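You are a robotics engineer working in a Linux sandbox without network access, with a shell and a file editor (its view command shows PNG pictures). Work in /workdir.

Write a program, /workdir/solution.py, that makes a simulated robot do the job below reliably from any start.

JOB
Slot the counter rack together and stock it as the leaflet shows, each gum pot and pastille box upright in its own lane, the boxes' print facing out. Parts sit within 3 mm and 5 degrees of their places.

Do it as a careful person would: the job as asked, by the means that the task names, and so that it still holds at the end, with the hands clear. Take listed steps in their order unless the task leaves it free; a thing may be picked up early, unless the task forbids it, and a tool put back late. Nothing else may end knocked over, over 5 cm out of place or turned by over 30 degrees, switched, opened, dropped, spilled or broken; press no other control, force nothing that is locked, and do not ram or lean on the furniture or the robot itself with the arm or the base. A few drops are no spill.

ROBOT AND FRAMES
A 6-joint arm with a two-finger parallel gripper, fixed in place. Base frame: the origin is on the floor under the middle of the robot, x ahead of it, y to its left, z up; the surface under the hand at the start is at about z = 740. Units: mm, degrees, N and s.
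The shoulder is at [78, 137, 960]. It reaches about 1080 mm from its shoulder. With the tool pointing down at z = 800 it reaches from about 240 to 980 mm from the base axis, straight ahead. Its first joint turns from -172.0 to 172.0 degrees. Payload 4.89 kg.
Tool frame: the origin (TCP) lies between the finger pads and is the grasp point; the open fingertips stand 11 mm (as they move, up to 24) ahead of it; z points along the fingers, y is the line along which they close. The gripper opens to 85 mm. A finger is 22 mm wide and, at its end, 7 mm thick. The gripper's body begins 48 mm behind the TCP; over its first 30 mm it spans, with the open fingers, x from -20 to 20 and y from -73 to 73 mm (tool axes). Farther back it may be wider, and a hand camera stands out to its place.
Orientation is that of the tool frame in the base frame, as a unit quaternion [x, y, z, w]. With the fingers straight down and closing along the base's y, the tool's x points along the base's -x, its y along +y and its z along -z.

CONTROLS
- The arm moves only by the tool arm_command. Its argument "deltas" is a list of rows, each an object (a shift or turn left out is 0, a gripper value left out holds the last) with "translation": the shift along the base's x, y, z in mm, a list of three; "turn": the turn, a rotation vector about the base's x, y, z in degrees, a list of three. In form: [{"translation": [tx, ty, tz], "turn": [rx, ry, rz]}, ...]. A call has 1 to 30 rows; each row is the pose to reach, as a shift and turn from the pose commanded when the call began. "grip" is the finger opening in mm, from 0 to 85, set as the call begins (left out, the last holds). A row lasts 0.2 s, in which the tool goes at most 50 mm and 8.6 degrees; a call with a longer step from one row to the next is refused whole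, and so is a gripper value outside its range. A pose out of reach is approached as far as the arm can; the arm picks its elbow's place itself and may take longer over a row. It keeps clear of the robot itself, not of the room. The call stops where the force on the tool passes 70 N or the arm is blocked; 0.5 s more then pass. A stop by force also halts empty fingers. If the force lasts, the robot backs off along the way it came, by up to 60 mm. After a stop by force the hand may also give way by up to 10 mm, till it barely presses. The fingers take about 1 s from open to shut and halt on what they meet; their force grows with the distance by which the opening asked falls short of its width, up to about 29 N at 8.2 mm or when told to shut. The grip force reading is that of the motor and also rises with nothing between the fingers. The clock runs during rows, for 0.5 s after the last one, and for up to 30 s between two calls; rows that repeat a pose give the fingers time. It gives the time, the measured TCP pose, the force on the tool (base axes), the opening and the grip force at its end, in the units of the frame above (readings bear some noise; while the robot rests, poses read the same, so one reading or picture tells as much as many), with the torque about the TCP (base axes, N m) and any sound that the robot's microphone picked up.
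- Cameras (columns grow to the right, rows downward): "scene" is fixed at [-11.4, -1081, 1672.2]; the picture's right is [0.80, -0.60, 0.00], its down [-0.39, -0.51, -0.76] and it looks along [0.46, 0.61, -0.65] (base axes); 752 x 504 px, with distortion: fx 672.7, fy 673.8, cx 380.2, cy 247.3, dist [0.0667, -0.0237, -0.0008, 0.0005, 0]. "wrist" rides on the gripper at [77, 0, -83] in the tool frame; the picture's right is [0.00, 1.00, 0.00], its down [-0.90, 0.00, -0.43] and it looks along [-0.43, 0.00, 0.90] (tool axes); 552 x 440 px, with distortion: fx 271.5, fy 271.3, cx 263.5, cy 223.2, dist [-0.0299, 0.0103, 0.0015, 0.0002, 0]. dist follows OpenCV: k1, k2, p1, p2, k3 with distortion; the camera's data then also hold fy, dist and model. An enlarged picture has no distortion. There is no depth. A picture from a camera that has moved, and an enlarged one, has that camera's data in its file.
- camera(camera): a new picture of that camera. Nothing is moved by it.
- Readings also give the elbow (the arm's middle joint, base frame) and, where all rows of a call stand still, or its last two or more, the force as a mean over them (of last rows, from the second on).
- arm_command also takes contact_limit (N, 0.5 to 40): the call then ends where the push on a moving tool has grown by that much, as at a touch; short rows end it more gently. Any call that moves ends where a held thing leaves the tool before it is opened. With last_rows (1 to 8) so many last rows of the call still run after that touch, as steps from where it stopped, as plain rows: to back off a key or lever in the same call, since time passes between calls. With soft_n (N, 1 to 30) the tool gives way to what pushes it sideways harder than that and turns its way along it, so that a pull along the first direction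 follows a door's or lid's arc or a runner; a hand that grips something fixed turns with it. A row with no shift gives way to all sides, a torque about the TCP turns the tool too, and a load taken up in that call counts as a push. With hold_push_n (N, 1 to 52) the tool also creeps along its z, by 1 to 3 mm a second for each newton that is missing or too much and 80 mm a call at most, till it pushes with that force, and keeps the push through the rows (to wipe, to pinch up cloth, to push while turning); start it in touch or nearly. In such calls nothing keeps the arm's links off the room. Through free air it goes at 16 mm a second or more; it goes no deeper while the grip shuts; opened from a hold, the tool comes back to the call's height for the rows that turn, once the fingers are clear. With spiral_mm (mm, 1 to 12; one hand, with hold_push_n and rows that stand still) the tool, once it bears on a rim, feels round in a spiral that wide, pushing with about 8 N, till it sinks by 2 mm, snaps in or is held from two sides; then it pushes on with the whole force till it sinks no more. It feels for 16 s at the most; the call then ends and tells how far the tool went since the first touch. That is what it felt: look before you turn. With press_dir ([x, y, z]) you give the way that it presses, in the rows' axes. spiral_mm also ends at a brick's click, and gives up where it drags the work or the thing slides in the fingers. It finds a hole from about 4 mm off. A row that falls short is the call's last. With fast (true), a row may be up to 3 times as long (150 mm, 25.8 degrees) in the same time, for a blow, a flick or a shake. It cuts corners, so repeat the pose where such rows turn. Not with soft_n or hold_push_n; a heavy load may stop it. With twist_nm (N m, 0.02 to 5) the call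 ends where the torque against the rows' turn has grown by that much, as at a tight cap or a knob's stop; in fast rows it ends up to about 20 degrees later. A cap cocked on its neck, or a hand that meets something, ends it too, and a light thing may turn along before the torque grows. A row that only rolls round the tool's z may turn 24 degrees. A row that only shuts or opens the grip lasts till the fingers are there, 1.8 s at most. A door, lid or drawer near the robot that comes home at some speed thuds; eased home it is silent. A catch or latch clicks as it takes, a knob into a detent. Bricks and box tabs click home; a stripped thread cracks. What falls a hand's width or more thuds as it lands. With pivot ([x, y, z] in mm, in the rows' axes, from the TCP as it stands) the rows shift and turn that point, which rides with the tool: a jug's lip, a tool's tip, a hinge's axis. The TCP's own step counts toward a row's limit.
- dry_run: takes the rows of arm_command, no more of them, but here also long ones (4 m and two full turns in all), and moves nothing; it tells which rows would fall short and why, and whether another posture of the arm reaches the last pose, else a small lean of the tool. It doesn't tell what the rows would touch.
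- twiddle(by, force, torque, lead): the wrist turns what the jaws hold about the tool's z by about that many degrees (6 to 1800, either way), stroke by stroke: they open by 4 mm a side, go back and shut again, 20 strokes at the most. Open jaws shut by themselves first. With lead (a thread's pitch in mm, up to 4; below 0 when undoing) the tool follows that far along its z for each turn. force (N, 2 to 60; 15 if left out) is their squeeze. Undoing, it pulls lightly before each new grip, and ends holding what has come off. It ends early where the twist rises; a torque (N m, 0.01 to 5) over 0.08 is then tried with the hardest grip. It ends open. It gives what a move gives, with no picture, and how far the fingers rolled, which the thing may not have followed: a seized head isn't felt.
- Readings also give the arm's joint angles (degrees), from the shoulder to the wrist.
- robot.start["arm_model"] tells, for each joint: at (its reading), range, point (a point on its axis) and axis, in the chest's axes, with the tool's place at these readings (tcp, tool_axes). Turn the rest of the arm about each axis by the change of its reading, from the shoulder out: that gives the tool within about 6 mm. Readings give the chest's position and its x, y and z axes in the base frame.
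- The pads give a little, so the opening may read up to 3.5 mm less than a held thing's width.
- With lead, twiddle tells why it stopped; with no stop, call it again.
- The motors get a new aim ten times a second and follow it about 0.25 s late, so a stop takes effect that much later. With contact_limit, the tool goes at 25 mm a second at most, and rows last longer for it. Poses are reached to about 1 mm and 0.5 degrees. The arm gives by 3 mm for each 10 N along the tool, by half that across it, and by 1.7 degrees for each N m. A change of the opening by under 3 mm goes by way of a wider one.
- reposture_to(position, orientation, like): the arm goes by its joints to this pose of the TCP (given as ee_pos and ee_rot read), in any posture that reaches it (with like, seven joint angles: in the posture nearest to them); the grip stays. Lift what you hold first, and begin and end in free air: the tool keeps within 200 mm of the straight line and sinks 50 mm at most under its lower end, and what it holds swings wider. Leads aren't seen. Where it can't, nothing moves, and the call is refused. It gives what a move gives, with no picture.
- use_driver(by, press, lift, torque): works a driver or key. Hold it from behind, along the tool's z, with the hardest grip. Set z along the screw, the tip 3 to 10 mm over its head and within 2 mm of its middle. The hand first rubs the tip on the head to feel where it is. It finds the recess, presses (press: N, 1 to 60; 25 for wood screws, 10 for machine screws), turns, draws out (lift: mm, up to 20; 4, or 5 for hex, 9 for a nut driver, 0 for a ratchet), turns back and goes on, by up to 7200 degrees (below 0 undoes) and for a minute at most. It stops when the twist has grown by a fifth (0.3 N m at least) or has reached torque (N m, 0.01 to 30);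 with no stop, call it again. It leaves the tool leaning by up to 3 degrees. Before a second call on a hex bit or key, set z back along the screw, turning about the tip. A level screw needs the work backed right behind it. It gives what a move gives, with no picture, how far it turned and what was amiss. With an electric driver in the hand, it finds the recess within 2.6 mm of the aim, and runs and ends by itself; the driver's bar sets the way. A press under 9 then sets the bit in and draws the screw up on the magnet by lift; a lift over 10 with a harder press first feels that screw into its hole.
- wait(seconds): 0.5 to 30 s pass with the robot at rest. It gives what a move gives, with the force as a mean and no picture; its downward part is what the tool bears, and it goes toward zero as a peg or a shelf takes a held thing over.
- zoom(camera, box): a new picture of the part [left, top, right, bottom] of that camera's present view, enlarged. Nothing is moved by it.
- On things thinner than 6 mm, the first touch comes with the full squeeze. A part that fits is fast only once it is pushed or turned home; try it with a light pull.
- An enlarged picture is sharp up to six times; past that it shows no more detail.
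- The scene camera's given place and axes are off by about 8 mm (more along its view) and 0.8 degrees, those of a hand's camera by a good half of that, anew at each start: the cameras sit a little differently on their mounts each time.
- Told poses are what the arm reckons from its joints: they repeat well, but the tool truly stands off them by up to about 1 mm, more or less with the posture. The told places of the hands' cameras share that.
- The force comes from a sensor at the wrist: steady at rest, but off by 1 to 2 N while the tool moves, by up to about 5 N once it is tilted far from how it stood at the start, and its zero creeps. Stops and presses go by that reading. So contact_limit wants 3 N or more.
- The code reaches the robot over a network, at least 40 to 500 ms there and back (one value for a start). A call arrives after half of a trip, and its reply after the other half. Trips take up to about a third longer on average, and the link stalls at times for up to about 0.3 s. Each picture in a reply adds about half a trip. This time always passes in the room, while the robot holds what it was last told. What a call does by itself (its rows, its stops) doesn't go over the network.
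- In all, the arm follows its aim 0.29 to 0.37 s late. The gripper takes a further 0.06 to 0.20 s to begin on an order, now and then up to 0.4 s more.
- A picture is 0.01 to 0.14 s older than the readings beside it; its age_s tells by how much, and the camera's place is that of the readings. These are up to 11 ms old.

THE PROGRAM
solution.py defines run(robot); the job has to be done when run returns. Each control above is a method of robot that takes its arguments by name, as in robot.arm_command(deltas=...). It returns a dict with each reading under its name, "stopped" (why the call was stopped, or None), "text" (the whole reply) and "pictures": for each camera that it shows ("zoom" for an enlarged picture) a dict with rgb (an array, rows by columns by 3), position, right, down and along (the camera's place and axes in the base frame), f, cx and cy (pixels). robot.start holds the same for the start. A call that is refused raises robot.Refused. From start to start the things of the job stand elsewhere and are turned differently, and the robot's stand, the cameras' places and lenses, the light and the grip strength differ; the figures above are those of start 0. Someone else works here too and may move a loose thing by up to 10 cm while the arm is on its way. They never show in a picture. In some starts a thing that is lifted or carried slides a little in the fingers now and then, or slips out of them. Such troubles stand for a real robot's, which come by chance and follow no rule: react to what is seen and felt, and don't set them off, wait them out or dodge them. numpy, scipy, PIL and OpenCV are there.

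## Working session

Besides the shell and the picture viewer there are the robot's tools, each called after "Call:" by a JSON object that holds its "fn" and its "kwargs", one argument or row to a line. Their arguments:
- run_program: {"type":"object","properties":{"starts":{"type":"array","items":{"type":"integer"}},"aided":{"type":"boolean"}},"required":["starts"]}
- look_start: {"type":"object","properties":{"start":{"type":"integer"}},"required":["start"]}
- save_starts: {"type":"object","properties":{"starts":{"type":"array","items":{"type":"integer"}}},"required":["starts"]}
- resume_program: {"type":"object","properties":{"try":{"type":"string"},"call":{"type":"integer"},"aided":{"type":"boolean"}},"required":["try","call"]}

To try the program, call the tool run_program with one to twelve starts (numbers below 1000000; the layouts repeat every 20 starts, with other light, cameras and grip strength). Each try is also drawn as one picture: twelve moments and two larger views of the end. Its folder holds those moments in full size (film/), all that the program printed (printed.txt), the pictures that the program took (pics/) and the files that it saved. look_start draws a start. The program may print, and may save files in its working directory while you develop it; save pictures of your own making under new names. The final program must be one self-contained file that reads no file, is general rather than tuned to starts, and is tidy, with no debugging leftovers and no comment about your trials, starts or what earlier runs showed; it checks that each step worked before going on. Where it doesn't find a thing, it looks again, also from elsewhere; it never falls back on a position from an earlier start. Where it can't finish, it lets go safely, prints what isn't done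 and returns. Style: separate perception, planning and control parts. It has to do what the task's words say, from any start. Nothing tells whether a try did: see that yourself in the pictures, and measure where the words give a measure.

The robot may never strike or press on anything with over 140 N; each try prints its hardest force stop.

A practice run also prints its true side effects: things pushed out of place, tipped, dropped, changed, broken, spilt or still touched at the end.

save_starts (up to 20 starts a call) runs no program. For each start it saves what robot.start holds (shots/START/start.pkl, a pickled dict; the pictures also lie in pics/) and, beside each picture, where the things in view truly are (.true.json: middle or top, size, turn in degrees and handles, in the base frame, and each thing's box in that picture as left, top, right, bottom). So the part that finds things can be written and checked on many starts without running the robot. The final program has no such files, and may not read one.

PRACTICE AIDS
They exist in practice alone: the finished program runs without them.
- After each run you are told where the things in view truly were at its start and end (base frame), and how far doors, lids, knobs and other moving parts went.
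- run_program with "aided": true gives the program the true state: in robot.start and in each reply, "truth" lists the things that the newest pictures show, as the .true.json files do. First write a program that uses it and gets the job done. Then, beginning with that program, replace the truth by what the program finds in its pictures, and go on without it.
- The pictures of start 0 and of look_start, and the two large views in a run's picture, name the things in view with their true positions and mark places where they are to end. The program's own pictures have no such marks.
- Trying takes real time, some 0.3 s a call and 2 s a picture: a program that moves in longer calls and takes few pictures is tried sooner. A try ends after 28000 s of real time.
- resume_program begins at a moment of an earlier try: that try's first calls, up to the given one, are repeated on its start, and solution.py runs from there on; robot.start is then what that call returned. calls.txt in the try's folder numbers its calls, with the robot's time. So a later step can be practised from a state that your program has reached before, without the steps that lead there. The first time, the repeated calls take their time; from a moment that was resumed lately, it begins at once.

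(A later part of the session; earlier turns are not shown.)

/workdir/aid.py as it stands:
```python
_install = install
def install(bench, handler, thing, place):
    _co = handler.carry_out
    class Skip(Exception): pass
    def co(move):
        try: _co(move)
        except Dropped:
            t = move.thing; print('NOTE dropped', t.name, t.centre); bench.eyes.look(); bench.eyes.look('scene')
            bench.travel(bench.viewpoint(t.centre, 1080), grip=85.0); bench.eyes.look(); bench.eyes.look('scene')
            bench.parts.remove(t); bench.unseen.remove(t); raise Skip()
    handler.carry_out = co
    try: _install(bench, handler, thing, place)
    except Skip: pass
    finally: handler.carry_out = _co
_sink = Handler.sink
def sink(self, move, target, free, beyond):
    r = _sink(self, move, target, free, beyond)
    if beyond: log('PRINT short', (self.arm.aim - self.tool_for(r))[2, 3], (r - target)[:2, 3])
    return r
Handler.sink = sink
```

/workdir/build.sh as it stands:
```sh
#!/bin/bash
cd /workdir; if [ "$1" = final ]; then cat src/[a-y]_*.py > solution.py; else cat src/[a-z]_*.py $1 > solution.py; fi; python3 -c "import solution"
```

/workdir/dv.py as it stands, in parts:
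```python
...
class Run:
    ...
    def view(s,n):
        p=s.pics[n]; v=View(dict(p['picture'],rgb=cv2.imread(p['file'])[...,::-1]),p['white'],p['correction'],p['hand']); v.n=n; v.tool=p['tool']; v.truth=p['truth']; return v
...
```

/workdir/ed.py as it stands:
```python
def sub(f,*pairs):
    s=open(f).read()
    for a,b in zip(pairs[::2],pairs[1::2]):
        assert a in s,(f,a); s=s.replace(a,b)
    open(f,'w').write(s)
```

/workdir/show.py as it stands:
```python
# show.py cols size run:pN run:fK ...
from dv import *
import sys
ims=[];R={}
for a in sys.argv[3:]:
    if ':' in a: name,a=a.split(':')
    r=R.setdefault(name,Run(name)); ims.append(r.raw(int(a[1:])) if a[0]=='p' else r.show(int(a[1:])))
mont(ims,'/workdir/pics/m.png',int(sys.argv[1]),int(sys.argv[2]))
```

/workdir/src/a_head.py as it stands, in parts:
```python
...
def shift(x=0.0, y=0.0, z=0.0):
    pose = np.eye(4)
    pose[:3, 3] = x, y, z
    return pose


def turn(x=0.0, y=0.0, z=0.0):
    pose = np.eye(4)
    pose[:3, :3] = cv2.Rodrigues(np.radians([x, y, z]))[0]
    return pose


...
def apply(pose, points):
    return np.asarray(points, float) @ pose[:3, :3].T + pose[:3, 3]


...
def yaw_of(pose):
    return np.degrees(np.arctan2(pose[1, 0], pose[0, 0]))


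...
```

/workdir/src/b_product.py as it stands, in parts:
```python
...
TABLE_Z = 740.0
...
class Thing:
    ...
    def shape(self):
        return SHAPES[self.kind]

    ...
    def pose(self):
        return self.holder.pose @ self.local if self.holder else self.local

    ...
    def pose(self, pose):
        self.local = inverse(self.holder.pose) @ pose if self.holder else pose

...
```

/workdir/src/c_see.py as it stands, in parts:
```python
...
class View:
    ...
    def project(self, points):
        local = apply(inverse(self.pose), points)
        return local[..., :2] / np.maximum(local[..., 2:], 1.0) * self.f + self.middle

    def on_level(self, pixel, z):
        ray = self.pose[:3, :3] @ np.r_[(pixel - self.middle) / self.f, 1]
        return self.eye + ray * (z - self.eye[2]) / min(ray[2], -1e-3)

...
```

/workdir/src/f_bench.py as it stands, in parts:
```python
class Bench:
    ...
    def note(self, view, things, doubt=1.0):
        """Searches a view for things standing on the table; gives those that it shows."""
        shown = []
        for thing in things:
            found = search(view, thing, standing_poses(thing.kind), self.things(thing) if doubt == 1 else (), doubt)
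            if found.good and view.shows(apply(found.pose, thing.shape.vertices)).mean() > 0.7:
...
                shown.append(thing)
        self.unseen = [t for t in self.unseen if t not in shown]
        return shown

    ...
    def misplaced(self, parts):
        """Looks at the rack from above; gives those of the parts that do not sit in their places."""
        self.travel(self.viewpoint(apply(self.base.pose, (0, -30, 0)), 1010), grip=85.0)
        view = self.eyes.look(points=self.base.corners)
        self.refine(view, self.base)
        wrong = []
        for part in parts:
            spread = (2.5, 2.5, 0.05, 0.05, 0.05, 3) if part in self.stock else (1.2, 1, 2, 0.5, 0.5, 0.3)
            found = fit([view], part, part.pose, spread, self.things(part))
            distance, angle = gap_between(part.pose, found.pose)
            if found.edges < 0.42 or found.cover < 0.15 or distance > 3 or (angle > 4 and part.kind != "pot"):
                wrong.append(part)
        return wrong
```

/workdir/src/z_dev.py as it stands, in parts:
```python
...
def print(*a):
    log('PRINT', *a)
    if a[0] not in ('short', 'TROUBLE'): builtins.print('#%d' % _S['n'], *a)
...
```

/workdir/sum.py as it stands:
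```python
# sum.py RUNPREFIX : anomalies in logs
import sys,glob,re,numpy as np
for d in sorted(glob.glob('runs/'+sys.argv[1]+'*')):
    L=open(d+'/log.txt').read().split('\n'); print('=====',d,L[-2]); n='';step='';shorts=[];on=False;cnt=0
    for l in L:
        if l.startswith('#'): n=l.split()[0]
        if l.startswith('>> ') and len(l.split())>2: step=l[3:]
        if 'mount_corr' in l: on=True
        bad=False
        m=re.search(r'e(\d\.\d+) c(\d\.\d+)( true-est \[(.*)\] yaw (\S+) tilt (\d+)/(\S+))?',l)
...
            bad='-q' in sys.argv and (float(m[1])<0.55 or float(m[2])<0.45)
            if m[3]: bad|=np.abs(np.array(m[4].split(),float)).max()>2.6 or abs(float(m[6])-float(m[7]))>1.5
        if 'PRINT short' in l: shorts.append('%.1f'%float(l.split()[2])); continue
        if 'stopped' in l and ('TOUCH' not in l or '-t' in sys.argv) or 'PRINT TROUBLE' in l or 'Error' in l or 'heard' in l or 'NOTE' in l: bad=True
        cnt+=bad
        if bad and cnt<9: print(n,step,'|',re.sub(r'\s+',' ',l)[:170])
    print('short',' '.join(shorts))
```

View /workdir/runs/016_start2/film.png

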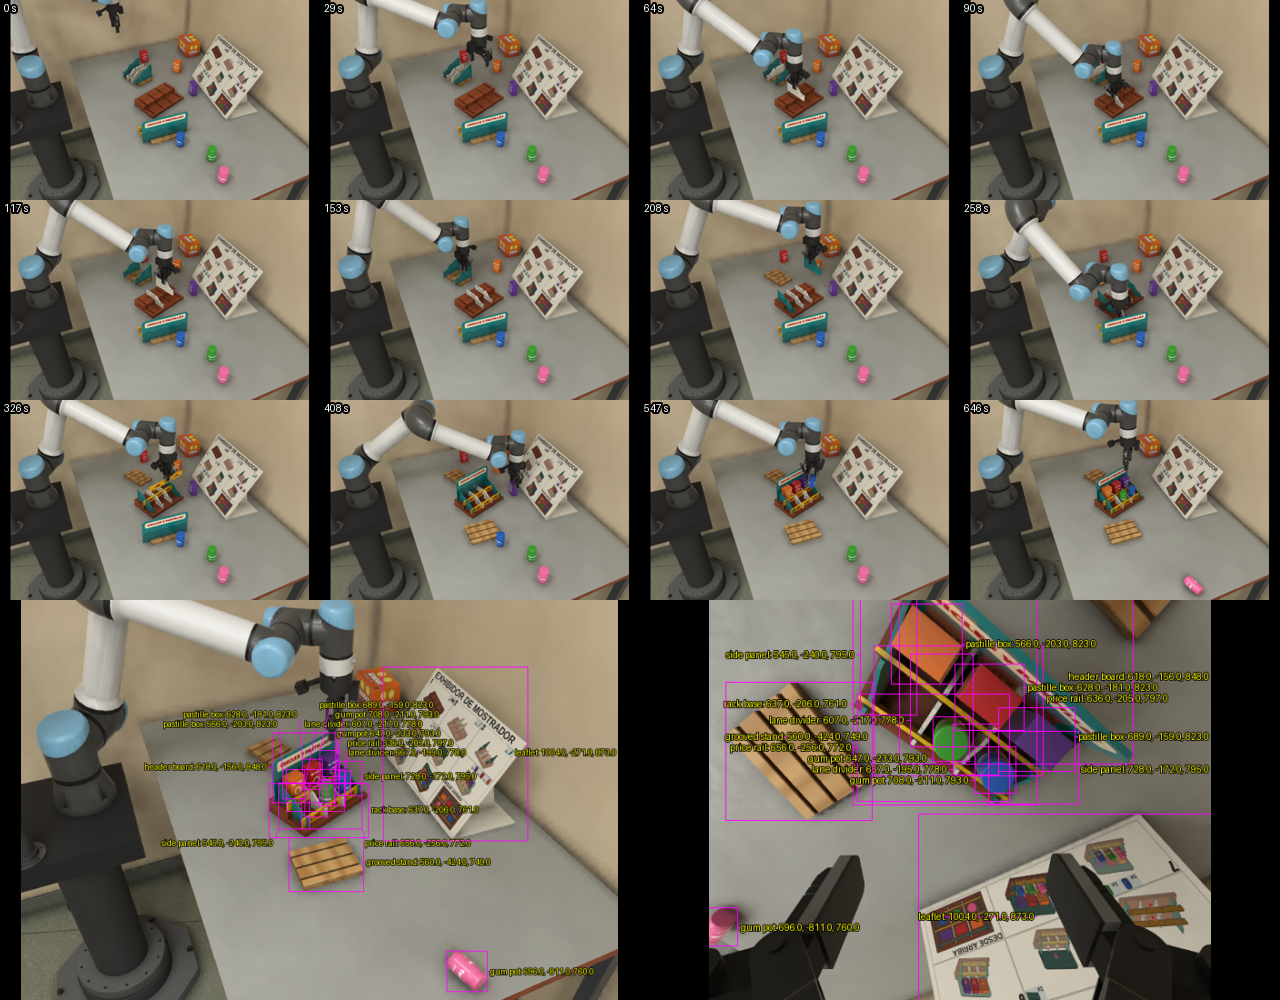

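```bash
cd /workdir
python3 - <<'E'
from ed import sub
sub('src/f_bench.py','''                thing.pose = shift(*found.pose[:2, 3], TABLE_Z) @ turn(z=yaw_of(found.pose))
''','''                middle = thing.shape.middle
                centre = view.on_level(view.project(apply(found.pose, middle)), TABLE_Z + middle[2])
                thing.pose = shift(*centre) @ turn(z=yaw_of(found.pose)) @ shift(*-middle)
''','''            if not found.good or distance > 3''','''            if found.edges < 0.42 or found.cover < 0.15 or distance > 3''')
sub('sum.py',"if m and on and 'search' not in l:","if m and on and 'search' not in l and ('follow' not in l or '-f' in sys.argv):",">2.2 or",">2.6 or")
E
./build.sh aid.py
```

```text
(no output)
```

Call:
{"fn": "run_program", "kwargs": {
  "starts": [4,9,11,12,13,14,15,16,17,18,19],
  "aided": true
}}

```text
start 4: the program ran to its end; ended at 820 s after 396 calls; force stops 0; side effects: none; picture: runs/017_start4/film.png
truly, at the start (base frame, mm): rack base middle [550.0, -237.0, 761.0], turned -11.0 degrees; side panel middle [641.0, 107.0, 795.0], turned 23.0 degrees; lane divider middle [671.0, 37.0, 778.0], turned 23.0 degrees; lane divider middle [656.0, 72.0, 778.0], turned 23.0 degrees; side panel middle [686.0, 2.0, 795.0], turned 23.0 degrees; price rail middle [824.0, -313.0, 762.0], turned 35.0 degrees; price rail middle [846.0, -344.0, 762.0], turned 35.0 degrees; header board middle [868.0, -375.0, 813.0], turned 35.0 degrees; gum pot middle [611.0, -395.0, 775.0], turned -137.0 degrees; gum pot middle [892.0, -530.0, 775.0], turned -85.0 degrees; gum pot middle [682.0, -571.0, 775.0], turned 123.0 degrees; pastille box middle [750.0, -172.0, 780.0], turned -147.0 degrees; pastille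 box middle [661.0, 182.0, 780.0], turned 179.0 degrees; pastille box middle [831.0, 131.0, 780.0], turned 142.0 degrees
truly, at the end (base frame, mm): rack base middle [550.0, -236.0, 761.0], turned -11.0 degrees; side panel middle [646.0, -255.0, 795.0], turned 79.0 degrees; lane divider middle [519.0, -229.0, 778.0], turned 79.0 degrees; lane divider middle [583.0, -242.0, 779.0], turned 79.0 degrees; side panel middle [455.0, -217.0, 795.0], turned 79.0 degrees; price rail middle [551.0, -235.0, 797.0], turned -11.0 degrees; price rail middle [541.0, -288.0, 772.0], turned -11.0 degrees; header board middle [561.0, -184.0, 848.0], turned -11.0 degrees; gum pot middle [482.0, -251.0, 793.0], turned 6.0 degrees; gum pot middle [546.0, -264.0, 793.0], turned 34.0 degrees; gum pot middle [610.0, -276.0, 793.0], turned -129.0 degrees; pastille box middle [751.0, -172.0, 780.0], turned -147.0 degrees; pastille box middle [556.0, -209.0, 823.0], turned -11.0 degrees; pastille box middle [620.0, -221.0, 823.0], turned -11.0 degrees; grooved stand middle [846.0, -344.0, 749.0], turned -55.0 degrees; grooved stand middle [663.0, 55.0, 749.0], turned -67.0 degrees
#36 NOTE misplaced white divider
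#58 NOTE misplaced white divider
#237 NOTE misplaced yellow rail
#270 NOTE misplaced yellow rail
#291 NOTE misplaced teal header
#333 NOTE dropped orange box [ 750.65 -172.05  793.96]
#396 ['teal side panel', 'yellow rail', 'teal header']

start 9: the program ran to its end; ended at 666 s after 305 calls; force stops 0; side effects: none; picture: runs/017_start9/film.png
truly, at the start (base frame, mm): rack base middle [622.0, -328.0, 761.0], turned -168.0 degrees; side panel middle [527.0, -47.0, 795.0], turned -20.0 degrees; lane divider middle [502.0, -118.0, 778.0], turned -20.0 degrees; lane divider middle [514.0, -83.0, 778.0], turned -20.0 degrees; side panel middle [489.0, -154.0, 795.0], turned -20.0 degrees; price rail middle [715.0, -541.0, 762.0], turned -6.0 degrees; price rail middle [711.0, -579.0, 762.0], turned -6.0 degrees; header board middle [708.0, -616.0, 813.0], turned -6.0 degrees; gum pot middle [649.0, -750.0, 775.0], turned -13.0 degrees; gum pot middle [512.0, -602.0, 775.0], turned -5.0 degrees; gum pot middle [813.0, -336.0, 775.0], turned 0.0 degrees; pastille box middle [835.0, -263.0, 780.0], turned 147.0 degrees; pastille box middle [570.0, 77.0, 780.0], turned -127.0 degrees; pastille box middle [765.0, -171.0, 780.0], turned -124.0 degrees; grooved stand middle [508.0, -101.0, 749.0], turned -110.0 degrees
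truly, at the end (base frame, mm): rack base middle [622.0, -328.0, 761.0], turned -168.0 degrees; side panel middle [526.0, -348.0, 795.0], turned -78.0 degrees; lane divider middle [654.0, -321.0, 778.0], turned -78.0 degrees; lane divider middle [590.0, -334.0, 778.0], turned -78.0 degrees; side panel middle [717.0, -307.0, 795.0], turned -78.0 degrees; price rail middle [622.0, -329.0, 797.0], turned 12.0 degrees; price rail middle [611.0, -276.0, 772.0], turned 12.0 degrees; header board middle [633.0, -379.0, 848.0], turned 12.0 degrees; gum pot middle [679.0, -287.0, 793.0], turned -21.0 degrees; gum pot middle [617.0, -301.0, 793.0], turned -4.0 degrees; gum pot middle [553.0, -314.0, 793.0], turned -66.0 degrees; pastille box middle [691.0, -341.0, 823.0], turned 12.0 degrees; pastille box middle [628.0, -353.0, 823.0], turned -168.0 degrees; pastille box middle [564.0, -367.0, 823.0], turned -168.0 degrees; grooved stand middle [508.0, -101.0, 749.0], turned -110.0 degrees; grooved stand middle [711.0, -579.0, 749.0], turned -96.0 degrees
#305 []

start 11: the program ran to its end; ended at 851 s after 359 calls; force stops 0; side effects: none; picture: runs/017_start11/film.png
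truly, at the start (base frame, mm): rack base middle [688.0, -217.0, 761.0], turned -177.0 degrees; side panel middle [584.0, 35.0, 795.0], turned 24.0 degrees; lane divider middle [615.0, -35.0, 778.0], turned 24.0 degrees; lane divider middle [599.0, 0.0, 778.0], turned 24.0 degrees; side panel middle [631.0, -69.0, 795.0], turned 24.0 degrees; price rail middle [783.0, -410.0, 762.0], turned 31.0 degrees; price rail middle [802.0, -443.0, 762.0], turned 31.0 degrees; header board middle [822.0, -475.0, 813.0], turned 31.0 degrees; gum pot middle [662.0, -697.0, 775.0], turned 49.0 degrees; gum pot middle [786.0, -613.0, 775.0], turned -15.0 degrees; gum pot middle [602.0, -613.0, 775.0], turned -151.0 degrees; pastille box middle [903.0, 22.0, 780.0], turned 96.0 degrees; pastille box middle [748.0, 199.0, 780.0], turned -114.0 degrees; pastille box middle [909.0, -235.0, 780.0], turned -148.0 degrees; grooved stand middle [607.0, -17.0, 749.0], turned -66.0 degrees
truly, at the end (base frame, mm): rack base middle [688.0, -217.0, 761.0], turned -177.0 degrees; side panel middle [590.0, -221.0, 795.0], turned -88.0 degrees; lane divider middle [720.0, -215.0, 779.0], turned -88.0 degrees; lane divider middle [655.0, -218.0, 779.0], turned -88.0 degrees; side panel middle [785.0, -212.0, 795.0], turned -88.0 degrees; price rail middle [688.0, -218.0, 797.0], turned 3.0 degrees; price rail middle [686.0, -163.0, 772.0], turned 3.0 degrees; header board middle [689.0, -269.0, 848.0], turned 3.0 degrees; gum pot middle [751.0, -185.0, 793.0], turned 45.0 degrees; gum pot middle [687.0, -187.0, 793.0], turned -54.0 degrees; gum pot middle [623.0, -191.0, 793.0], turned 161.0 degrees; pastille box middle [754.0, -241.0, 823.0], turned 2.0 degrees; pastille box middle [689.0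, -243.0, 823.0], turned -177.0 degrees; pastille box middle [624.0, -246.0, 823.0], turned -178.0 degrees; grooved stand middle [607.0, -17.0, 749.0], turned -66.0 degrees; grooved stand middle [802.0, -443.0, 749.0], turned -59.0 degrees
#359 []

start 12: the program ran to its end; ended at 695 s after 315 calls; force stops 0; side effects: none; picture: runs/017_start12/film.png
truly, at the start (base frame, mm): rack base middle [548.0, -240.0, 761.0], turned -95.0 degrees; side panel middle [534.0, 83.0, 795.0], turned -14.0 degrees; lane divider middle [515.0, 9.0, 778.0], turned -14.0 degrees; lane divider middle [524.0, 46.0, 778.0], turned -14.0 degrees; side panel middle [506.0, -28.0, 795.0], turned -14.0 degrees; price rail middle [719.0, -405.0, 762.0], turned 0.0 degrees; price rail middle [719.0, -443.0, 762.0], turned 0.0 degrees; header board middle [719.0, -481.0, 813.0], turned 0.0 degrees; gum pot middle [638.0, -544.0, 775.0], turned 113.0 degrees; gum pot middle [601.0, -634.0, 775.0], turned 140.0 degrees; gum pot middle [465.0, -495.0, 775.0], turned 160.0 degrees; pastille box middle [708.0, -280.0, 780.0], turned -168.0 degrees; pastille box middle [646.0, 112.0, 780.0], turned 126.0 degrees; pastille box middle [683.0, -37.0, 780.0], turned 54.0 degrees; grooved stand middle [520.0, 28.0, 749.0], turned -104.0 degrees
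truly, at the end (base frame, mm): rack base middle [548.0, -240.0, 761.0], turned -95.0 degrees; side panel middle [540.0, -338.0, 795.0], turned -5.0 degrees; lane divider middle [551.0, -208.0, 778.0], turned -5.0 degrees; lane divider middle [545.0, -273.0, 778.0], turned -5.0 degrees; side panel middle [556.0, -143.0, 795.0], turned -5.0 degrees; price rail middle [549.0, -241.0, 797.0], turned -95.0 degrees; price rail middle [495.0, -236.0, 772.0], turned -95.0 degrees; header board middle [601.0, -245.0, 848.0], turned -95.0 degrees; gum pot middle [525.0, -174.0, 793.0], turned -176.0 degrees; gum pot middle [519.0, -239.0, 793.0], turned 171.0 degrees; gum pot middle [514.0, -303.0, 793.0], turned -164.0 degrees; pastille box middle [580.0, -178.0, 823.0], turned -95.0 degrees; pastille box middle [575.0, -242.0, 823.0], turned 85.0 degrees; pastille box middle [569.0, -308.0, 823.0], turned 86.0 degrees; grooved stand middle [719.0, -443.0, 749.0], turned -90.0 degrees; grooved stand middle [520.0, 29.0, 749.0], turned -104.0 degrees
#84 NOTE misplaced teal side panel
#315 ['teal side panel']

start 13: the program ran to its end; ended at 584 s after 230 calls; force stops 0; side effects: none; picture: runs/017_start13/film.png
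truly, at the start (base frame, mm): rack base middle [597.0, -282.0, 761.0], turned -1.0 degrees; side panel middle [451.0, -32.0, 795.0], turned 11.0 degrees; lane divider middle [466.0, -106.0, 778.0], turned 11.0 degrees; lane divider middle [458.0, -69.0, 778.0], turned 11.0 degrees; side panel middle [473.0, -144.0, 795.0], turned 11.0 degrees; price rail middle [668.0, -534.0, 762.0], turned -27.0 degrees; price rail middle [651.0, -568.0, 762.0], turned -27.0 degrees; header board middle [634.0, -602.0, 813.0], turned -27.0 degrees; gum pot middle [527.0, -766.0, 775.0], turned 163.0 degrees; gum pot middle [398.0, -585.0, 775.0], turned -118.0 degrees; gum pot middle [770.0, -349.0, 775.0], turned -173.0 degrees; pastille box middle [791.0, -261.0, 780.0], turned -40.0 degrees; pastille box middle [762.0, -26.0, 780.0], turned -144.0 degrees; pastille box middle [760.0, -171.0, 780.0], turned 164.0 degrees; grooved stand middle [462.0, -88.0, 749.0], turned -79.0 degrees
truly, at the end (base frame, mm): rack base middle [597.0, -281.0, 761.0], turned -2.0 degrees; side panel middle [694.0, -285.0, 795.0], turned 88.0 degrees; lane divider middle [564.0, -281.0, 779.0], turned 88.0 degrees; lane divider middle [629.0, -283.0, 779.0], turned 88.0 degrees; side panel middle [499.0, -279.0, 795.0], turned 88.0 degrees; price rail middle [596.0, -281.0, 797.0], turned -2.0 degrees; price rail middle [594.0, -335.0, 772.0], turned -2.0 degrees; header board middle [597.0, -229.0, 848.0], turned -2.0 degrees; gum pot middle [527.0, -766.0, 775.0], turned 163.0 degrees; gum pot middle [398.0, -585.0, 775.0], turned -118.0 degrees; gum pot middle [770.0, -349.0, 775.0], turned -173.0 degrees; pastille box middle [791.0, -261.0, 780.0], turned -40.0 degrees; pastille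 box middle [762.0, -26.0, 780.0], turned -144.0 degrees; pastille box middle [760.0, -171.0, 780.0], turned 164.0 degrees; grooved stand middle [462.0, -88.0, 749.0], turned -79.0 degrees; leaflet middle [942.0, -309.0, 873.0], turned -88.0 degrees
#230 y", line 1234, in take
    raise Trouble("things were moved")
<run_path>.Trouble: things were moved

start 14: the program ran to its end; ended at 733 s after 307 calls; force stops 0; side effects: none; picture: runs/017_start14/film.png
truly, at the start (base frame, mm): rack base middle [555.0, -260.0, 761.0], turned -12.0 degrees; side panel middle [417.0, 5.0, 795.0], turned 23.0 degrees; lane divider middle [446.0, -65.0, 778.0], turned 23.0 degrees; lane divider middle [432.0, -30.0, 778.0], turned 23.0 degrees; side panel middle [461.0, -100.0, 795.0], turned 23.0 degrees; price rail middle [628.0, -406.0, 762.0], turned 4.0 degrees; price rail middle [631.0, -444.0, 762.0], turned 4.0 degrees; header board middle [633.0, -482.0, 813.0], turned 4.0 degrees; gum pot middle [441.0, -569.0, 775.0], turned 40.0 degrees; gum pot middle [453.0, -440.0, 775.0], turned -69.0 degrees; gum pot middle [538.0, -558.0, 775.0], turned 132.0 degrees; pastille box middle [573.0, 179.0, 780.0], turned 97.0 degrees; pastille box middle [673.0, -49.0, 780.0], turned -12.0 degrees; pastille box middle [572.0, -109.0, 780.0], turned -27.0 degrees; grooved stand middle [439.0, -47.0, 749.0], turned -67.0 degrees
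truly, at the end (base frame, mm): rack base middle [555.0, -260.0, 761.0], turned -12.0 degrees; side panel middle [650.0, -281.0, 795.0], turned 78.0 degrees; lane divider middle [523.0, -253.0, 778.0], turned 78.0 degrees; lane divider middle [586.0, -267.0, 778.0], turned 78.0 degrees; side panel middle [460.0, -239.0, 795.0], turned 78.0 degrees; price rail middle [555.0, -259.0, 797.0], turned -12.0 degrees; price rail middle [543.0, -312.0, 772.0], turned -12.0 degrees; header board middle [566.0, -208.0, 848.0], turned -12.0 degrees; gum pot middle [486.0, -274.0, 793.0], turned -155.0 degrees; gum pot middle [549.0, -289.0, 793.0], turned 51.0 degrees; gum pot middle [612.0, -302.0, 793.0], turned -110.0 degrees; pastille box middle [498.0, -219.0, 823.0], turned -13.0 degrees; pastille box middle [561.0, -233.0, 823.0], turned -13.0 degrees; pastille box middle [624.0, -247.0, 823.0], turned -12.0 degrees; grooved stand middle [631.0, -444.0, 749.0], turned -86.0 degrees; grooved stand middle [439.0, -47.0, 749.0], turned -67.0 degrees
#307 []

start 15: the program ran to its end; ended at 632 s after 284 calls; force stops 0; side effects: none; picture: runs/017_start15/film.png
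truly, at the start (base frame, mm): rack base middle [700.0, -148.0, 761.0], turned -2.0 degrees; side panel middle [553.0, 176.0, 795.0], turned -14.0 degrees; lane divider middle [535.0, 103.0, 778.0], turned -14.0 degrees; lane divider middle [544.0, 139.0, 778.0], turned -14.0 degrees; side panel middle [526.0, 66.0, 795.0], turned -14.0 degrees; price rail middle [588.0, -319.0, 762.0], turned 13.0 degrees; price rail middle [596.0, -356.0, 762.0], turned 13.0 degrees; header board middle [605.0, -393.0, 813.0], turned 13.0 degrees; gum pot middle [401.0, -509.0, 775.0], turned 58.0 degrees; gum pot middle [758.0, -448.0, 775.0], turned -156.0 degrees; gum pot middle [477.0, -574.0, 775.0], turned 33.0 degrees; pastille box middle [507.0, -13.0, 780.0], turned -37.0 degrees; pastille box middle [669.0, -4.0, 780.0], turned -114.0 degrees; pastille box middle [779.0, -14.0, 780.0], turned 35.0 degrees; grooved stand middle [596.0, -356.0, 749.0], turned -77.0 degrees
truly, at the end (base frame, mm): rack base middle [700.0, -147.0, 761.0], turned -2.0 degrees; side panel middle [798.0, -151.0, 795.0], turned 88.0 degrees; lane divider middle [668.0, -147.0, 778.0], turned 89.0 degrees; lane divider middle [733.0, -149.0, 778.0], turned 89.0 degrees; side panel middle [603.0, -145.0, 795.0], turned 88.0 degrees; price rail middle [701.0, -147.0, 797.0], turned -2.0 degrees; price rail middle [699.0, -201.0, 772.0], turned -2.0 degrees; header board middle [702.0, -95.0, 848.0], turned -2.0 degrees; gum pot middle [634.0, -174.0, 793.0], turned -127.0 degrees; gum pot middle [700.0, -175.0, 793.0], turned -48.0 degrees; gum pot middle [764.0, -177.0, 793.0], turned 162.0 degrees; pastille box middle [635.0, -119.0, 823.0], turned 179.0 degrees; pastille box middle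 [701.0, -121.0, 823.0], turned 179.0 degrees; pastille box middle [778.0, -14.0, 780.0], turned 35.0 degrees; leaflet middle [961.0, -172.0, 873.0], turned -87.0 degrees; grooved stand middle [596.0, -356.0, 749.0], turned -77.0 degrees
#159 NOTE misplaced yellow rail
#180 NOTE misplaced teal header
#187 NOTE dropped purple box [777.67 -13.92 794.26]
#284 ['teal side panel', 'yellow rail']

start 16: the program ran to its end; ended at 624 s after 310 calls; force stops 0; side effects: none; picture: runs/017_start16/film.png
truly, at the start (base frame, mm): rack base middle [519.0, -132.0, 761.0], turned -83.0 degrees; side panel middle [610.0, 152.0, 795.0], turned 32.0 degrees; lane divider middle [650.0, 87.0, 778.0], turned 32.0 degrees; lane divider middle [630.0, 120.0, 778.0], turned 32.0 degrees; side panel middle [670.0, 55.0, 795.0], turned 32.0 degrees; price rail middle [633.0, -357.0, 762.0], turned 37.0 degrees; price rail middle [656.0, -388.0, 762.0], turned 37.0 degrees; header board middle [679.0, -418.0, 813.0], turned 37.0 degrees; gum pot middle [609.0, -545.0, 775.0], turned -12.0 degrees; gum pot middle [701.0, -221.0, 775.0], turned -82.0 degrees; gum pot middle [407.0, -430.0, 775.0], turned 55.0 degrees; pastille box middle [888.0, 159.0, 780.0], turned 154.0 degrees; pastille box middle [644.0, 265.0, 780.0], turned -22.0 degrees; pastille box middle [773.0, -110.0, 780.0], turned 151.0 degrees; grooved stand middle [640.0, 103.0, 749.0], turned -58.0 degrees
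truly, at the end (base frame, mm): rack base middle [520.0, -132.0, 761.0], turned -83.0 degrees; side panel middle [531.0, -229.0, 795.0], turned 7.0 degrees; lane divider middle [515.0, -100.0, 778.0], turned 7.0 degrees; lane divider middle [524.0, -165.0, 778.0], turned 7.0 degrees; side panel middle [507.0, -36.0, 795.0], turned 7.0 degrees; price rail middle [521.0, -132.0, 797.0], turned -83.0 degrees; price rail middle [467.0, -139.0, 772.0], turned -83.0 degrees; header board middle [572.0, -126.0, 848.0], turned -83.0 degrees; gum pot middle [484.0, -72.0, 793.0], turned 66.0 degrees; gum pot middle [492.0, -136.0, 793.0], turned -63.0 degrees; gum pot middle [499.0, -200.0, 793.0], turned 113.0 degrees; pastille box middle [539.0, -65.0, 823.0], turned 97.0 degrees; pastille box middle [548.0, -129.0, 823.0], turned -83.0 degrees; pastille box middle [555.0, -193.0, 823.0], turned 97.0 degrees; grooved stand middle [640.0, 103.0, 749.0], turned -58.0 degrees; grooved stand middle [656.0, -388.0, 749.0], turned -53.0 degrees
#62 NOTE misplaced white divider
#310 []

start 17: the program ran to its end; ended at 739 s after 341 calls; force stops 0; side effects: none; picture: runs/017_start17/film.png
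truly, at the start (base frame, mm): rack base middle [454.0, -252.0, 761.0], turned 161.0 degrees; side panel middle [536.0, 46.0, 795.0], turned 20.0 degrees; lane divider middle [562.0, -26.0, 778.0], turned 20.0 degrees; lane divider middle [549.0, 10.0, 778.0], turned 20.0 degrees; side panel middle [574.0, -62.0, 795.0], turned 20.0 degrees; price rail middle [621.0, -416.0, 762.0], turned 4.0 degrees; price rail middle [623.0, -454.0, 762.0], turned 4.0 degrees; header board middle [626.0, -492.0, 813.0], turned 4.0 degrees; gum pot middle [770.0, -615.0, 775.0], turned 67.0 degrees; gum pot middle [541.0, -609.0, 775.0], turned -114.0 degrees; gum pot middle [375.0, -486.0, 775.0], turned -146.0 degrees; pastille box middle [794.0, 148.0, 780.0], turned 12.0 degrees; pastille box middle [725.0, -164.0, 780.0], turned -76.0 degrees; pastille box middle [742.0, 0.0, 780.0], turned -87.0 degrees; grooved stand middle [555.0, -8.0, 749.0], turned -70.0 degrees; grooved stand middle [623.0, -454.0, 749.0], turned -86.0 degrees
truly, at the end (base frame, mm): rack base middle [453.0, -253.0, 761.0], turned 161.0 degrees; side panel middle [361.0, -221.0, 795.0], turned -109.0 degrees; lane divider middle [484.0, -263.0, 778.0], turned -109.0 degrees; lane divider middle [422.0, -242.0, 778.0], turned -109.0 degrees; side panel middle [545.0, -285.0, 795.0], turned -109.0 degrees; price rail middle [453.0, -254.0, 797.0], turned -19.0 degrees; price rail middle [470.0, -203.0, 772.0], turned -19.0 degrees; header board middle [436.0, -302.0, 848.0], turned -19.0 degrees; gum pot middle [524.0, -247.0, 793.0], turned 29.0 degrees; gum pot middle [462.0, -226.0, 793.0], turned -142.0 degrees; gum pot middle [401.0, -204.0, 793.0], turned 158.0 degrees; pastille box middle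 [505.0, -299.0, 823.0], turned -19.0 degrees; pastille box middle [444.0, -278.0, 823.0], turned 161.0 degrees; pastille box middle [383.0, -257.0, 823.0], turned 161.0 degrees; grooved stand middle [555.0, -8.0, 749.0], turned -70.0 degrees; grooved stand middle [623.0, -453.0, 749.0], turned -86.0 degrees
#116 NOTE misplaced teal side panel
#341 ['teal side panel', 'yellow rail']

start 18: the program ran to its end; ended at 621 s after 293 calls; force stops 0; side effects: none; picture: runs/017_start18/film.png
truly, at the start (base frame, mm): rack base middle [531.0, -221.0, 761.0], turned -179.0 degrees; side panel middle [441.0, 35.0, 795.0], turned 33.0 degrees; lane divider middle [483.0, -29.0, 778.0], turned 33.0 degrees; lane divider middle [462.0, 3.0, 778.0], turned 33.0 degrees; side panel middle [504.0, -60.0, 795.0], turned 33.0 degrees; price rail middle [561.0, -348.0, 762.0], turned 9.0 degrees; price rail middle [567.0, -385.0, 762.0], turned 9.0 degrees; header board middle [573.0, -423.0, 813.0], turned 9.0 degrees; gum pot middle [654.0, -607.0, 775.0], turned -81.0 degrees; gum pot middle [787.0, -503.0, 775.0], turned -62.0 degrees; gum pot middle [525.0, -504.0, 775.0], turned -110.0 degrees; pastille box middle [613.0, 247.0, 780.0], turned -47.0 degrees; pastille box middle [631.0, 32.0, 780.0], turned 79.0 degrees; pastille box middle [676.0, -94.0, 780.0], turned -9.0 degrees; grooved stand middle [472.0, -13.0, 749.0], turned -57.0 degrees; leaflet middle [882.0, -206.0, 873.0], turned -86.0 degrees
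truly, at the end (base frame, mm): rack base middle [531.0, -221.0, 761.0], turned -179.0 degrees; side panel middle [433.0, -222.0, 795.0], turned -89.0 degrees; lane divider middle [563.0, -221.0, 778.0], turned -89.0 degrees; lane divider middle [498.0, -221.0, 778.0], turned -89.0 degrees; side panel middle [628.0, -220.0, 795.0], turned -89.0 degrees; price rail middle [531.0, -222.0, 797.0], turned 1.0 degrees; price rail middle [531.0, -168.0, 772.0], turned 1.0 degrees; header board middle [531.0, -274.0, 848.0], turned 1.0 degrees; gum pot middle [595.0, -192.0, 793.0], turned -96.0 degrees; gum pot middle [531.0, -192.0, 793.0], turned -93.0 degrees; gum pot middle [466.0, -194.0, 793.0], turned -159.0 degrees; pastille box middle [596.0, -247.0, 823.0], turned -180.0 degrees; pastille box middle [530.0, -248.0, 823.0], turned 0.0 degrees; pastille box middle [466.0, -249.0, 823.0], turned 1.0 degrees; grooved stand middle [567.0, -385.0, 749.0], turned -81.0 degrees; grooved stand middle [472.0, -12.0, 749.0], turned -57.0 degrees
#293 ['teal side panel']

start 19: the program ran to its end; ended at 662 s after 294 calls; force stops 0; side effects: none; picture: runs/017_start19/film.png
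truly, at the start (base frame, mm): rack base middle [524.0, -188.0, 761.0], turned 169.0 degrees; side panel middle [470.0, 63.0, 795.0], turned -5.0 degrees; lane divider middle [464.0, -13.0, 778.0], turned -5.0 degrees; lane divider middle [467.0, 25.0, 778.0], turned -5.0 degrees; side panel middle [461.0, -50.0, 795.0], turned -5.0 degrees; price rail middle [534.0, -385.0, 762.0], turned 3.0 degrees; price rail middle [536.0, -423.0, 762.0], turned 3.0 degrees; header board middle [538.0, -461.0, 813.0], turned 3.0 degrees; gum pot middle [758.0, -282.0, 775.0], turned 135.0 degrees; gum pot middle [379.0, -610.0, 775.0], turned 61.0 degrees; gum pot middle [603.0, -579.0, 775.0], turned 135.0 degrees; pastille box middle [652.0, -58.0, 780.0], turned -179.0 degrees; pastille box middle [693.0, 221.0, 780.0], turned 163.0 degrees; pastille box middle [577.0, 28.0, 780.0], turned 15.0 degrees; grooved stand middle [536.0, -423.0, 749.0], turned -87.0 degrees
truly, at the end (base frame, mm): rack base middle [524.0, -188.0, 761.0], turned 169.0 degrees; side panel middle [428.0, -169.0, 795.0], turned -102.0 degrees; lane divider middle [556.0, -195.0, 778.0], turned -102.0 degrees; lane divider middle [492.0, -182.0, 778.0], turned -102.0 degrees; side panel middle [619.0, -208.0, 795.0], turned -102.0 degrees; price rail middle [524.0, -189.0, 797.0], turned -11.0 degrees; price rail middle [535.0, -136.0, 772.0], turned -11.0 degrees; header board middle [514.0, -240.0, 848.0], turned -12.0 degrees; gum pot middle [594.0, -173.0, 793.0], turned 84.0 degrees; gum pot middle [529.0, -161.0, 793.0], turned 52.0 degrees; gum pot middle [466.0, -148.0, 793.0], turned 66.0 degrees; pastille box middle [582.0, -228.0, 823.0], turned 168.0 degrees; pastille box middle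 [519.0, -216.0, 823.0], turned -11.0 degrees; pastille box middle [456.0, -201.0, 823.0], turned -11.0 degrees; grooved stand middle [466.0, 6.0, 749.0], turned -95.0 degrees; grooved stand middle [536.0, -423.0, 749.0], turned -87.0 degrees
#294 ['teal side panel', 'yellow rail']
```

```bash
cd /workdir; for d in runs/017*; do echo "== $d $(grep -c TOUCH $d/log.txt) $(grep 'PRINT short' $d/log.txt | awk '{printf "%.0f ",$3}')"; awk '/^#/{n=$1} /TROUBLE|NOTE moved|>> find|heard/{print n, substr($0,1,90)}' $d/log.txt | tail -n +2 | sed 's/PRINT //' | head -9 | tr '\n' ';'; echo; done; grep -B3 "TROUBLE\|NOTE dropped" runs/017_start15/log.txt | cut -c1-150;  grep -B3 "NOTE dropped" runs/017_start4/log.txt | cut -c1-150
```

```text
== runs/017_start11 25 1 1 1 0 0 0 0 1 1 -5 -0 13 0 2 
#194 >> find blue pot;#196   = refresh NOTE moved;#300 TROUBLE sink the green pot did not go in;#309 >> find green pot;#311   = refresh NOTE moved;#311 TROUBLE take things were moved;#335 TROUBLE take the fingers met something at the pink pot;#337 >> find pink pot;#339   = refresh NOTE moved;
== runs/017_start12 20 0 1 1 0 1 0 -2 -1 1 0 0 1 0 1 

== runs/017_start13 10 1 1 4 1 0 0 0 
#192 >> find brown base;#194   = refresh NOTE moved;#194 TROUBLE take things were moved;#196 >> find brown base;#198   = refresh NOTE moved;#198 TROUBLE take things were moved;#200 >> find brown base;#202   = refresh NOTE moved;#202 TROUBLE take things were moved;
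== runs/017_start14 17 2 1 2 0 -0 1 1 0 1 0 -0 1 1 1 
#194 >> find green pot;#196   = refresh NOTE moved;#196 TROUBLE take things were moved;#249 >> find pink pot;#251   = refresh NOTE moved;#251 TROUBLE take things were moved;
== runs/017_start15 13 0 1 0 0 -0 1 -0 -2 0 0 0 0 

== runs/017_start16 15 1 0 1 -0 -1 0 -1 0 -0 0 0 -0 1 
#168 >> find green pot;#170   = refresh NOTE moved;#170 TROUBLE take things were moved;#268 TROUBLE take the fingers did not close on the green pot;#270 >> find green pot;#272   = refresh NOTE moved;#272 TROUBLE take things were moved;
== runs/017_start17 29 -1 0 1 5 3 1 -0 -1 1 0 0 1 0 1 

== runs/017_start18 14 1 1 1 1 0 1 0 1 0 -5 0 0 -0 

== runs/017_start19 16 0 0 0 2 -0 2 -1 1 0 1 1 1 1 

== runs/017_start4 28 4 3 0 -3 -0 4 -1 -3 1 9 1 1 1 
#144 TROUBLE sink the yellow rail did not go in;#146 >> find wood rail stand;#151   = refresh NOTE moved;#153 >> find wood rail stand;#155 >> find green pot;#184   = refresh NOTE moved;#186 >> find wood rail stand;#188   = refresh NOTE moved;#356 >> find green pot;
== runs/017_start9 16 1 0 0 -0 1 1 -1 0 1 0 1 1 0 
#96 >> find blue pot;#98   = refresh NOTE moved;#100 >> find blue pot;#102   = refresh NOTE moved;
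#185 arm 10 {'cont': 5} t 398.1 [779.0, -15.6, 821.6] F [0.1, 0.4, 0.3] w 58.3 0.1 j6 42.5 
#186 arm 1 {'grip': 42.8} t 400.5 [778.9, -15.5, 822.4] F [0.5, 0.7, -0.1] w 44.3 0.1 j6 43.0 mean force: [0.44, 0.43, 0.6]; stopped in row 1: the hel
#187 arm 5 {'cont': 12} t 403.0 [778.7, -15.6, 835.9] F [0.1, 0.2, -1.1] w 43.2 1.5 j6 43.0 
PRINT NOTE dropped purple box [777.67 -13.92 794.26]
#331 arm 10 {'cont': 5} t 672.9 [751.4, -173.9, 821.8] F [0.1, 0.9, 1.0] w 58.0 0.0 j6 31.8 
#332 arm 1 {'grip': 42.8} t 674.5 [751.4, -173.9, 822.2] F [-0.3, 1.0, 1.0] w 43.9 6.8 j6 32.0 mean force: [-0.21, 0.95, 1.21]
#333 arm 5 {'cont': 12} t 676.5 [751.7, -173.8, 835.6] F [0.0, 0.5, 0.3] w 43.2 0.1 j6 32.0 stopped in row 5: the held thing left the tool
PRINT NOTE dropped orange box [ 750.65 -172.05  793.96]
```

```bash
cd /workdir && for d in runs/01[67]*; do echo "$d $(grep -A1 "'grip': 42.8" $d/log.txt | grep -o ' w [0-9.]* [0-9.]*' | tr '\n' ' ') || $(grep "'grip': 34.4" $d/log.txt | grep -o ' w [0-9.]* [0-9.]*' | tr '\n' ' ') || $(grep "'grip': 0.0" $d/log.txt | grep -o ' w [0-9.]* [0-9.]*' | head -1)"; done | sed 's/  w/,/g; s/runs.//'; grep -E "^ *18[4-8]" runs/017_start15/calls.txt | cut -c1-250; grep -E "^#18[4-8]" runs/017_start15/log.txt
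```

```text
016_start10, 44.4 5.7, 44.4 4.9, 44.4 4.5, 44.4 4.9, 44.4 4.9, 44.4 4.2  ||, 38.1 11.7, 39.9 20.6, 39.3 17.2  ||, 5.1 41.2
016_start2, 44.4 5.3, 44.4 5.7, 44.4 5.8, 44.4 5.2, 44.4 6.4, 44.4 5.6  ||, 37.5 9.8, 38.4 12.0, 38.9 15.4  ||, 4.8 24.3
017_start11, 44.8 3.9, 44.8 3.6, 44.8 3.3, 44.8 2.9, 44.8 3.5, 44.8 3.0  ||, 38.9 8.2, 38.9 9.8, 38.3 7.7, 38.3 8.3  ||, 4.9 22.7
017_start12, 44.9 4.6, 44.5 4.4, 44.5 3.3, 43.9 3.4, 44.9 4.1, 44.9 4.0  ||, 38.0 12.1, 38.4 14.4, 37.6 11.4  ||, 4.8 28.2
017_start13  ||  ||, 4.8 26.4
017_start14, 44.4 5.8, 44.4 5.6, 44.4 5.8, 44.0 6.3, 44.4 6.0, 44.4 6.0  ||, 37.6 11.9, 37.6 13.0, 38.0 13.1  ||, 4.8 24.8
017_start15, 44.3 0.1, 43.2 1.5, 44.3 4.0, 43.9 6.2, 44.3 5.2, 44.3 5.2  ||, 37.4 12.7, 37.4 11.5, 38.2 12.3  ||, 4.7 41.0
017_start16, 45.0 3.9, 45.0 3.4, 44.3 5.6, 45.0 3.4, 44.0 9.5, 45.0 3.6  ||, 38.1 9.6, 34.4 0.1, 38.1 10.1, 38.1 10.0  ||, 5.3 24.2
017_start17, 44.8 3.7, 44.8 4.4, 44.8 3.5, 44.8 4.0, 44.8 3.7, 44.8 4.0  ||, 38.0 10.2, 38.0 10.2, 37.6 10.2  ||, 4.8 34.0
017_start18, 44.5 5.1, 44.5 4.7, 44.5 4.4, 44.5 4.3, 44.5 4.3, 44.5 4.9  ||, 38.1 13.8, 38.1 13.2, 38.1 13.7  ||, 4.8 40.3
017_start19, 44.9 3.7, 44.4 5.4, 44.4 4.0, 44.4 4.0, 44.9 4.1, 44.9 4.2  ||, 37.5 8.3, 37.5 9.3, 37.5 10.3  ||, 5.3 32.9
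017_start4, 43.9 4.1, 43.9 3.7, 44.5 4.9, 44.5 4.5, 43.9 6.8, 43.2 0.1  ||, 37.7 14.4, 39.3 21.9, 38.0 13.8  ||, 4.7 36.8
017_start9, 44.8 4.3, 44.8 4.6, 44.8 4.4, 44.8 4.5, 44.8 4.0, 44.8 4.4  ||, 38.0 10.0, 38.0 10.4, 38.0 10.9  ||, 4.8 36.6
184 395.3 s arm_command
185 398.1 s arm_command
186 400.5 s arm_command
187 403.0 s arm_command
188 403.2 s zoom
#184 arm 5  t 395.3 [779.0, -15.7, 856.8] F [0.5, -0.4, 0.2] w 58.3 0.0 j6 42.5 
#185 arm 10 {'cont': 5} t 398.1 [779.0, -15.6, 821.6] F [0.1, 0.4, 0.3] w 58.3 0.1 j6 42.5 
#186 arm 1 {'grip': 42.8} t 400.5 [778.9, -15.5, 822.4] F [0.5, 0.7, -0.1] w 44.3 0.1 j6 43.0 mean force: [0.44, 0.43, 0.6]; stopped in row 1: the held thing left the tool
#187 arm 5 {'cont': 12} t 403.0 [778.7, -15.6, 835.9] F [0.1, 0.2, -1.1] w 43.2 1.5 j6 43.0 
#188 zoom wrist [0, 0, 552, 440]
```

```bash
cd /workdir && python3 show.py 4 480 017_start15:p188 p189 017_start4:p334 p335
```

```text
(no output)
```

View /workdir/pics/m.png

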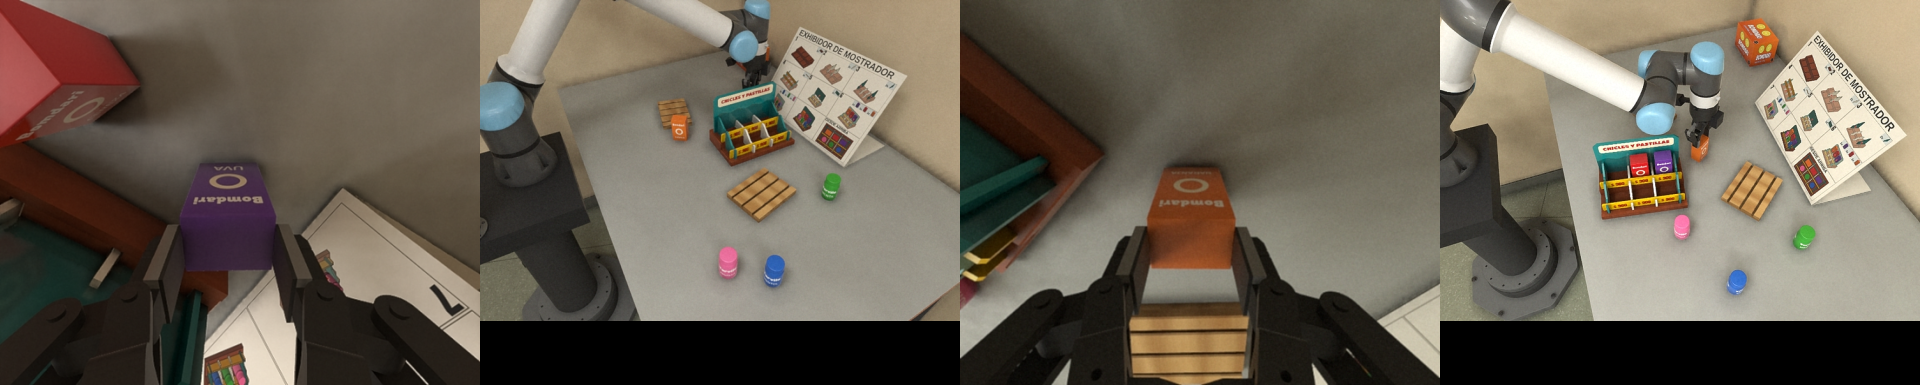

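```bash
cd /workdir && cat > solution.py <<'E'
def run(robot):
    o=[]
    def c(z,n=1,**k):
        r=robot.arm_command(deltas=[{"translation":[0,0,z*(i+1)/n]} for i in range(n)],**k); o.append((r['grip_width'],r['finger_force'],r['stopped']))
    c(0,grip=40.0)
    for i in range(3): c(0)
    c(14,5,contact_limit=12); c(100,3); c(-100,3); c(-14,4); c(0,grip=58); c(60,3)
    print(o)
E
```

```text
(no output)
```

Call:
{"fn": "resume_program", "kwargs": {
  "try": "017_start15",
  "call": 185
}}

```text
start 15: the program ran to its end; ended at 413 s after 10 calls; force stops 0; side effects: none; picture: runs/018_start15/film.png
truly, at the start (base frame, mm): rack base middle [700.0, -148.0, 761.0], turned -2.0 degrees; side panel middle [553.0, 176.0, 795.0], turned -14.0 degrees; lane divider middle [535.0, 103.0, 778.0], turned -14.0 degrees; lane divider middle [544.0, 139.0, 778.0], turned -14.0 degrees; side panel middle [526.0, 66.0, 795.0], turned -14.0 degrees; price rail middle [588.0, -319.0, 762.0], turned 13.0 degrees; price rail middle [596.0, -356.0, 762.0], turned 13.0 degrees; header board middle [605.0, -393.0, 813.0], turned 13.0 degrees; gum pot middle [401.0, -509.0, 775.0], turned 58.0 degrees; gum pot middle [758.0, -448.0, 775.0], turned -156.0 degrees; gum pot middle [477.0, -574.0, 775.0], turned 33.0 degrees; pastille box middle [507.0, -13.0, 780.0], turned -37.0 degrees; pastille box middle [669.0, -4.0, 780.0], turned -114.0 degrees; pastille box middle [779.0, -14.0, 780.0], turned 35.0 degrees; grooved stand middle [596.0, -356.0, 749.0], turned -77.0 degrees
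truly, at the end (base frame, mm): rack base middle [700.0, -147.0, 761.0], turned -2.0 degrees; side panel middle [798.0, -151.0, 795.0], turned 88.0 degrees; lane divider middle [668.0, -147.0, 778.0], turned 89.0 degrees; lane divider middle [733.0, -149.0, 778.0], turned 89.0 degrees; side panel middle [603.0, -145.0, 795.0], turned 88.0 degrees; price rail middle [701.0, -147.0, 797.0], turned -2.0 degrees; price rail middle [699.0, -201.0, 772.0], turned -2.0 degrees; header board middle [702.0, -95.0, 848.0], turned -2.0 degrees; gum pot middle [401.0, -509.0, 775.0], turned 58.0 degrees; gum pot middle [758.0, -448.0, 775.0], turned -156.0 degrees; gum pot middle [477.0, -574.0, 775.0], turned 33.0 degrees; pastille box middle [507.0, -13.0, 780.0], turned -37.0 degrees; pastille box middle [669.0, -4.0, 780.0], turned -114.0 degrees; pastille box middle [779.0, -14.0, 780.0], turned 35.0 degrees; leaflet middle [961.0, -172.0, 873.0], turned -87.0 degrees; grooved stand middle [540.0, 121.0, 749.0], turned -104.0 degrees
[(43.2, 15.3, None), (43.2, 14.8, None), (43.2, 14.6, None), (43.2, 14.5, None), (43.2, 15.3, None), (43.2, 14.2, None), (43.2, 15.1, None), (43.2, 15.2, None), (58.3, 0.0, None), (58.3, 0.0, None)]
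```

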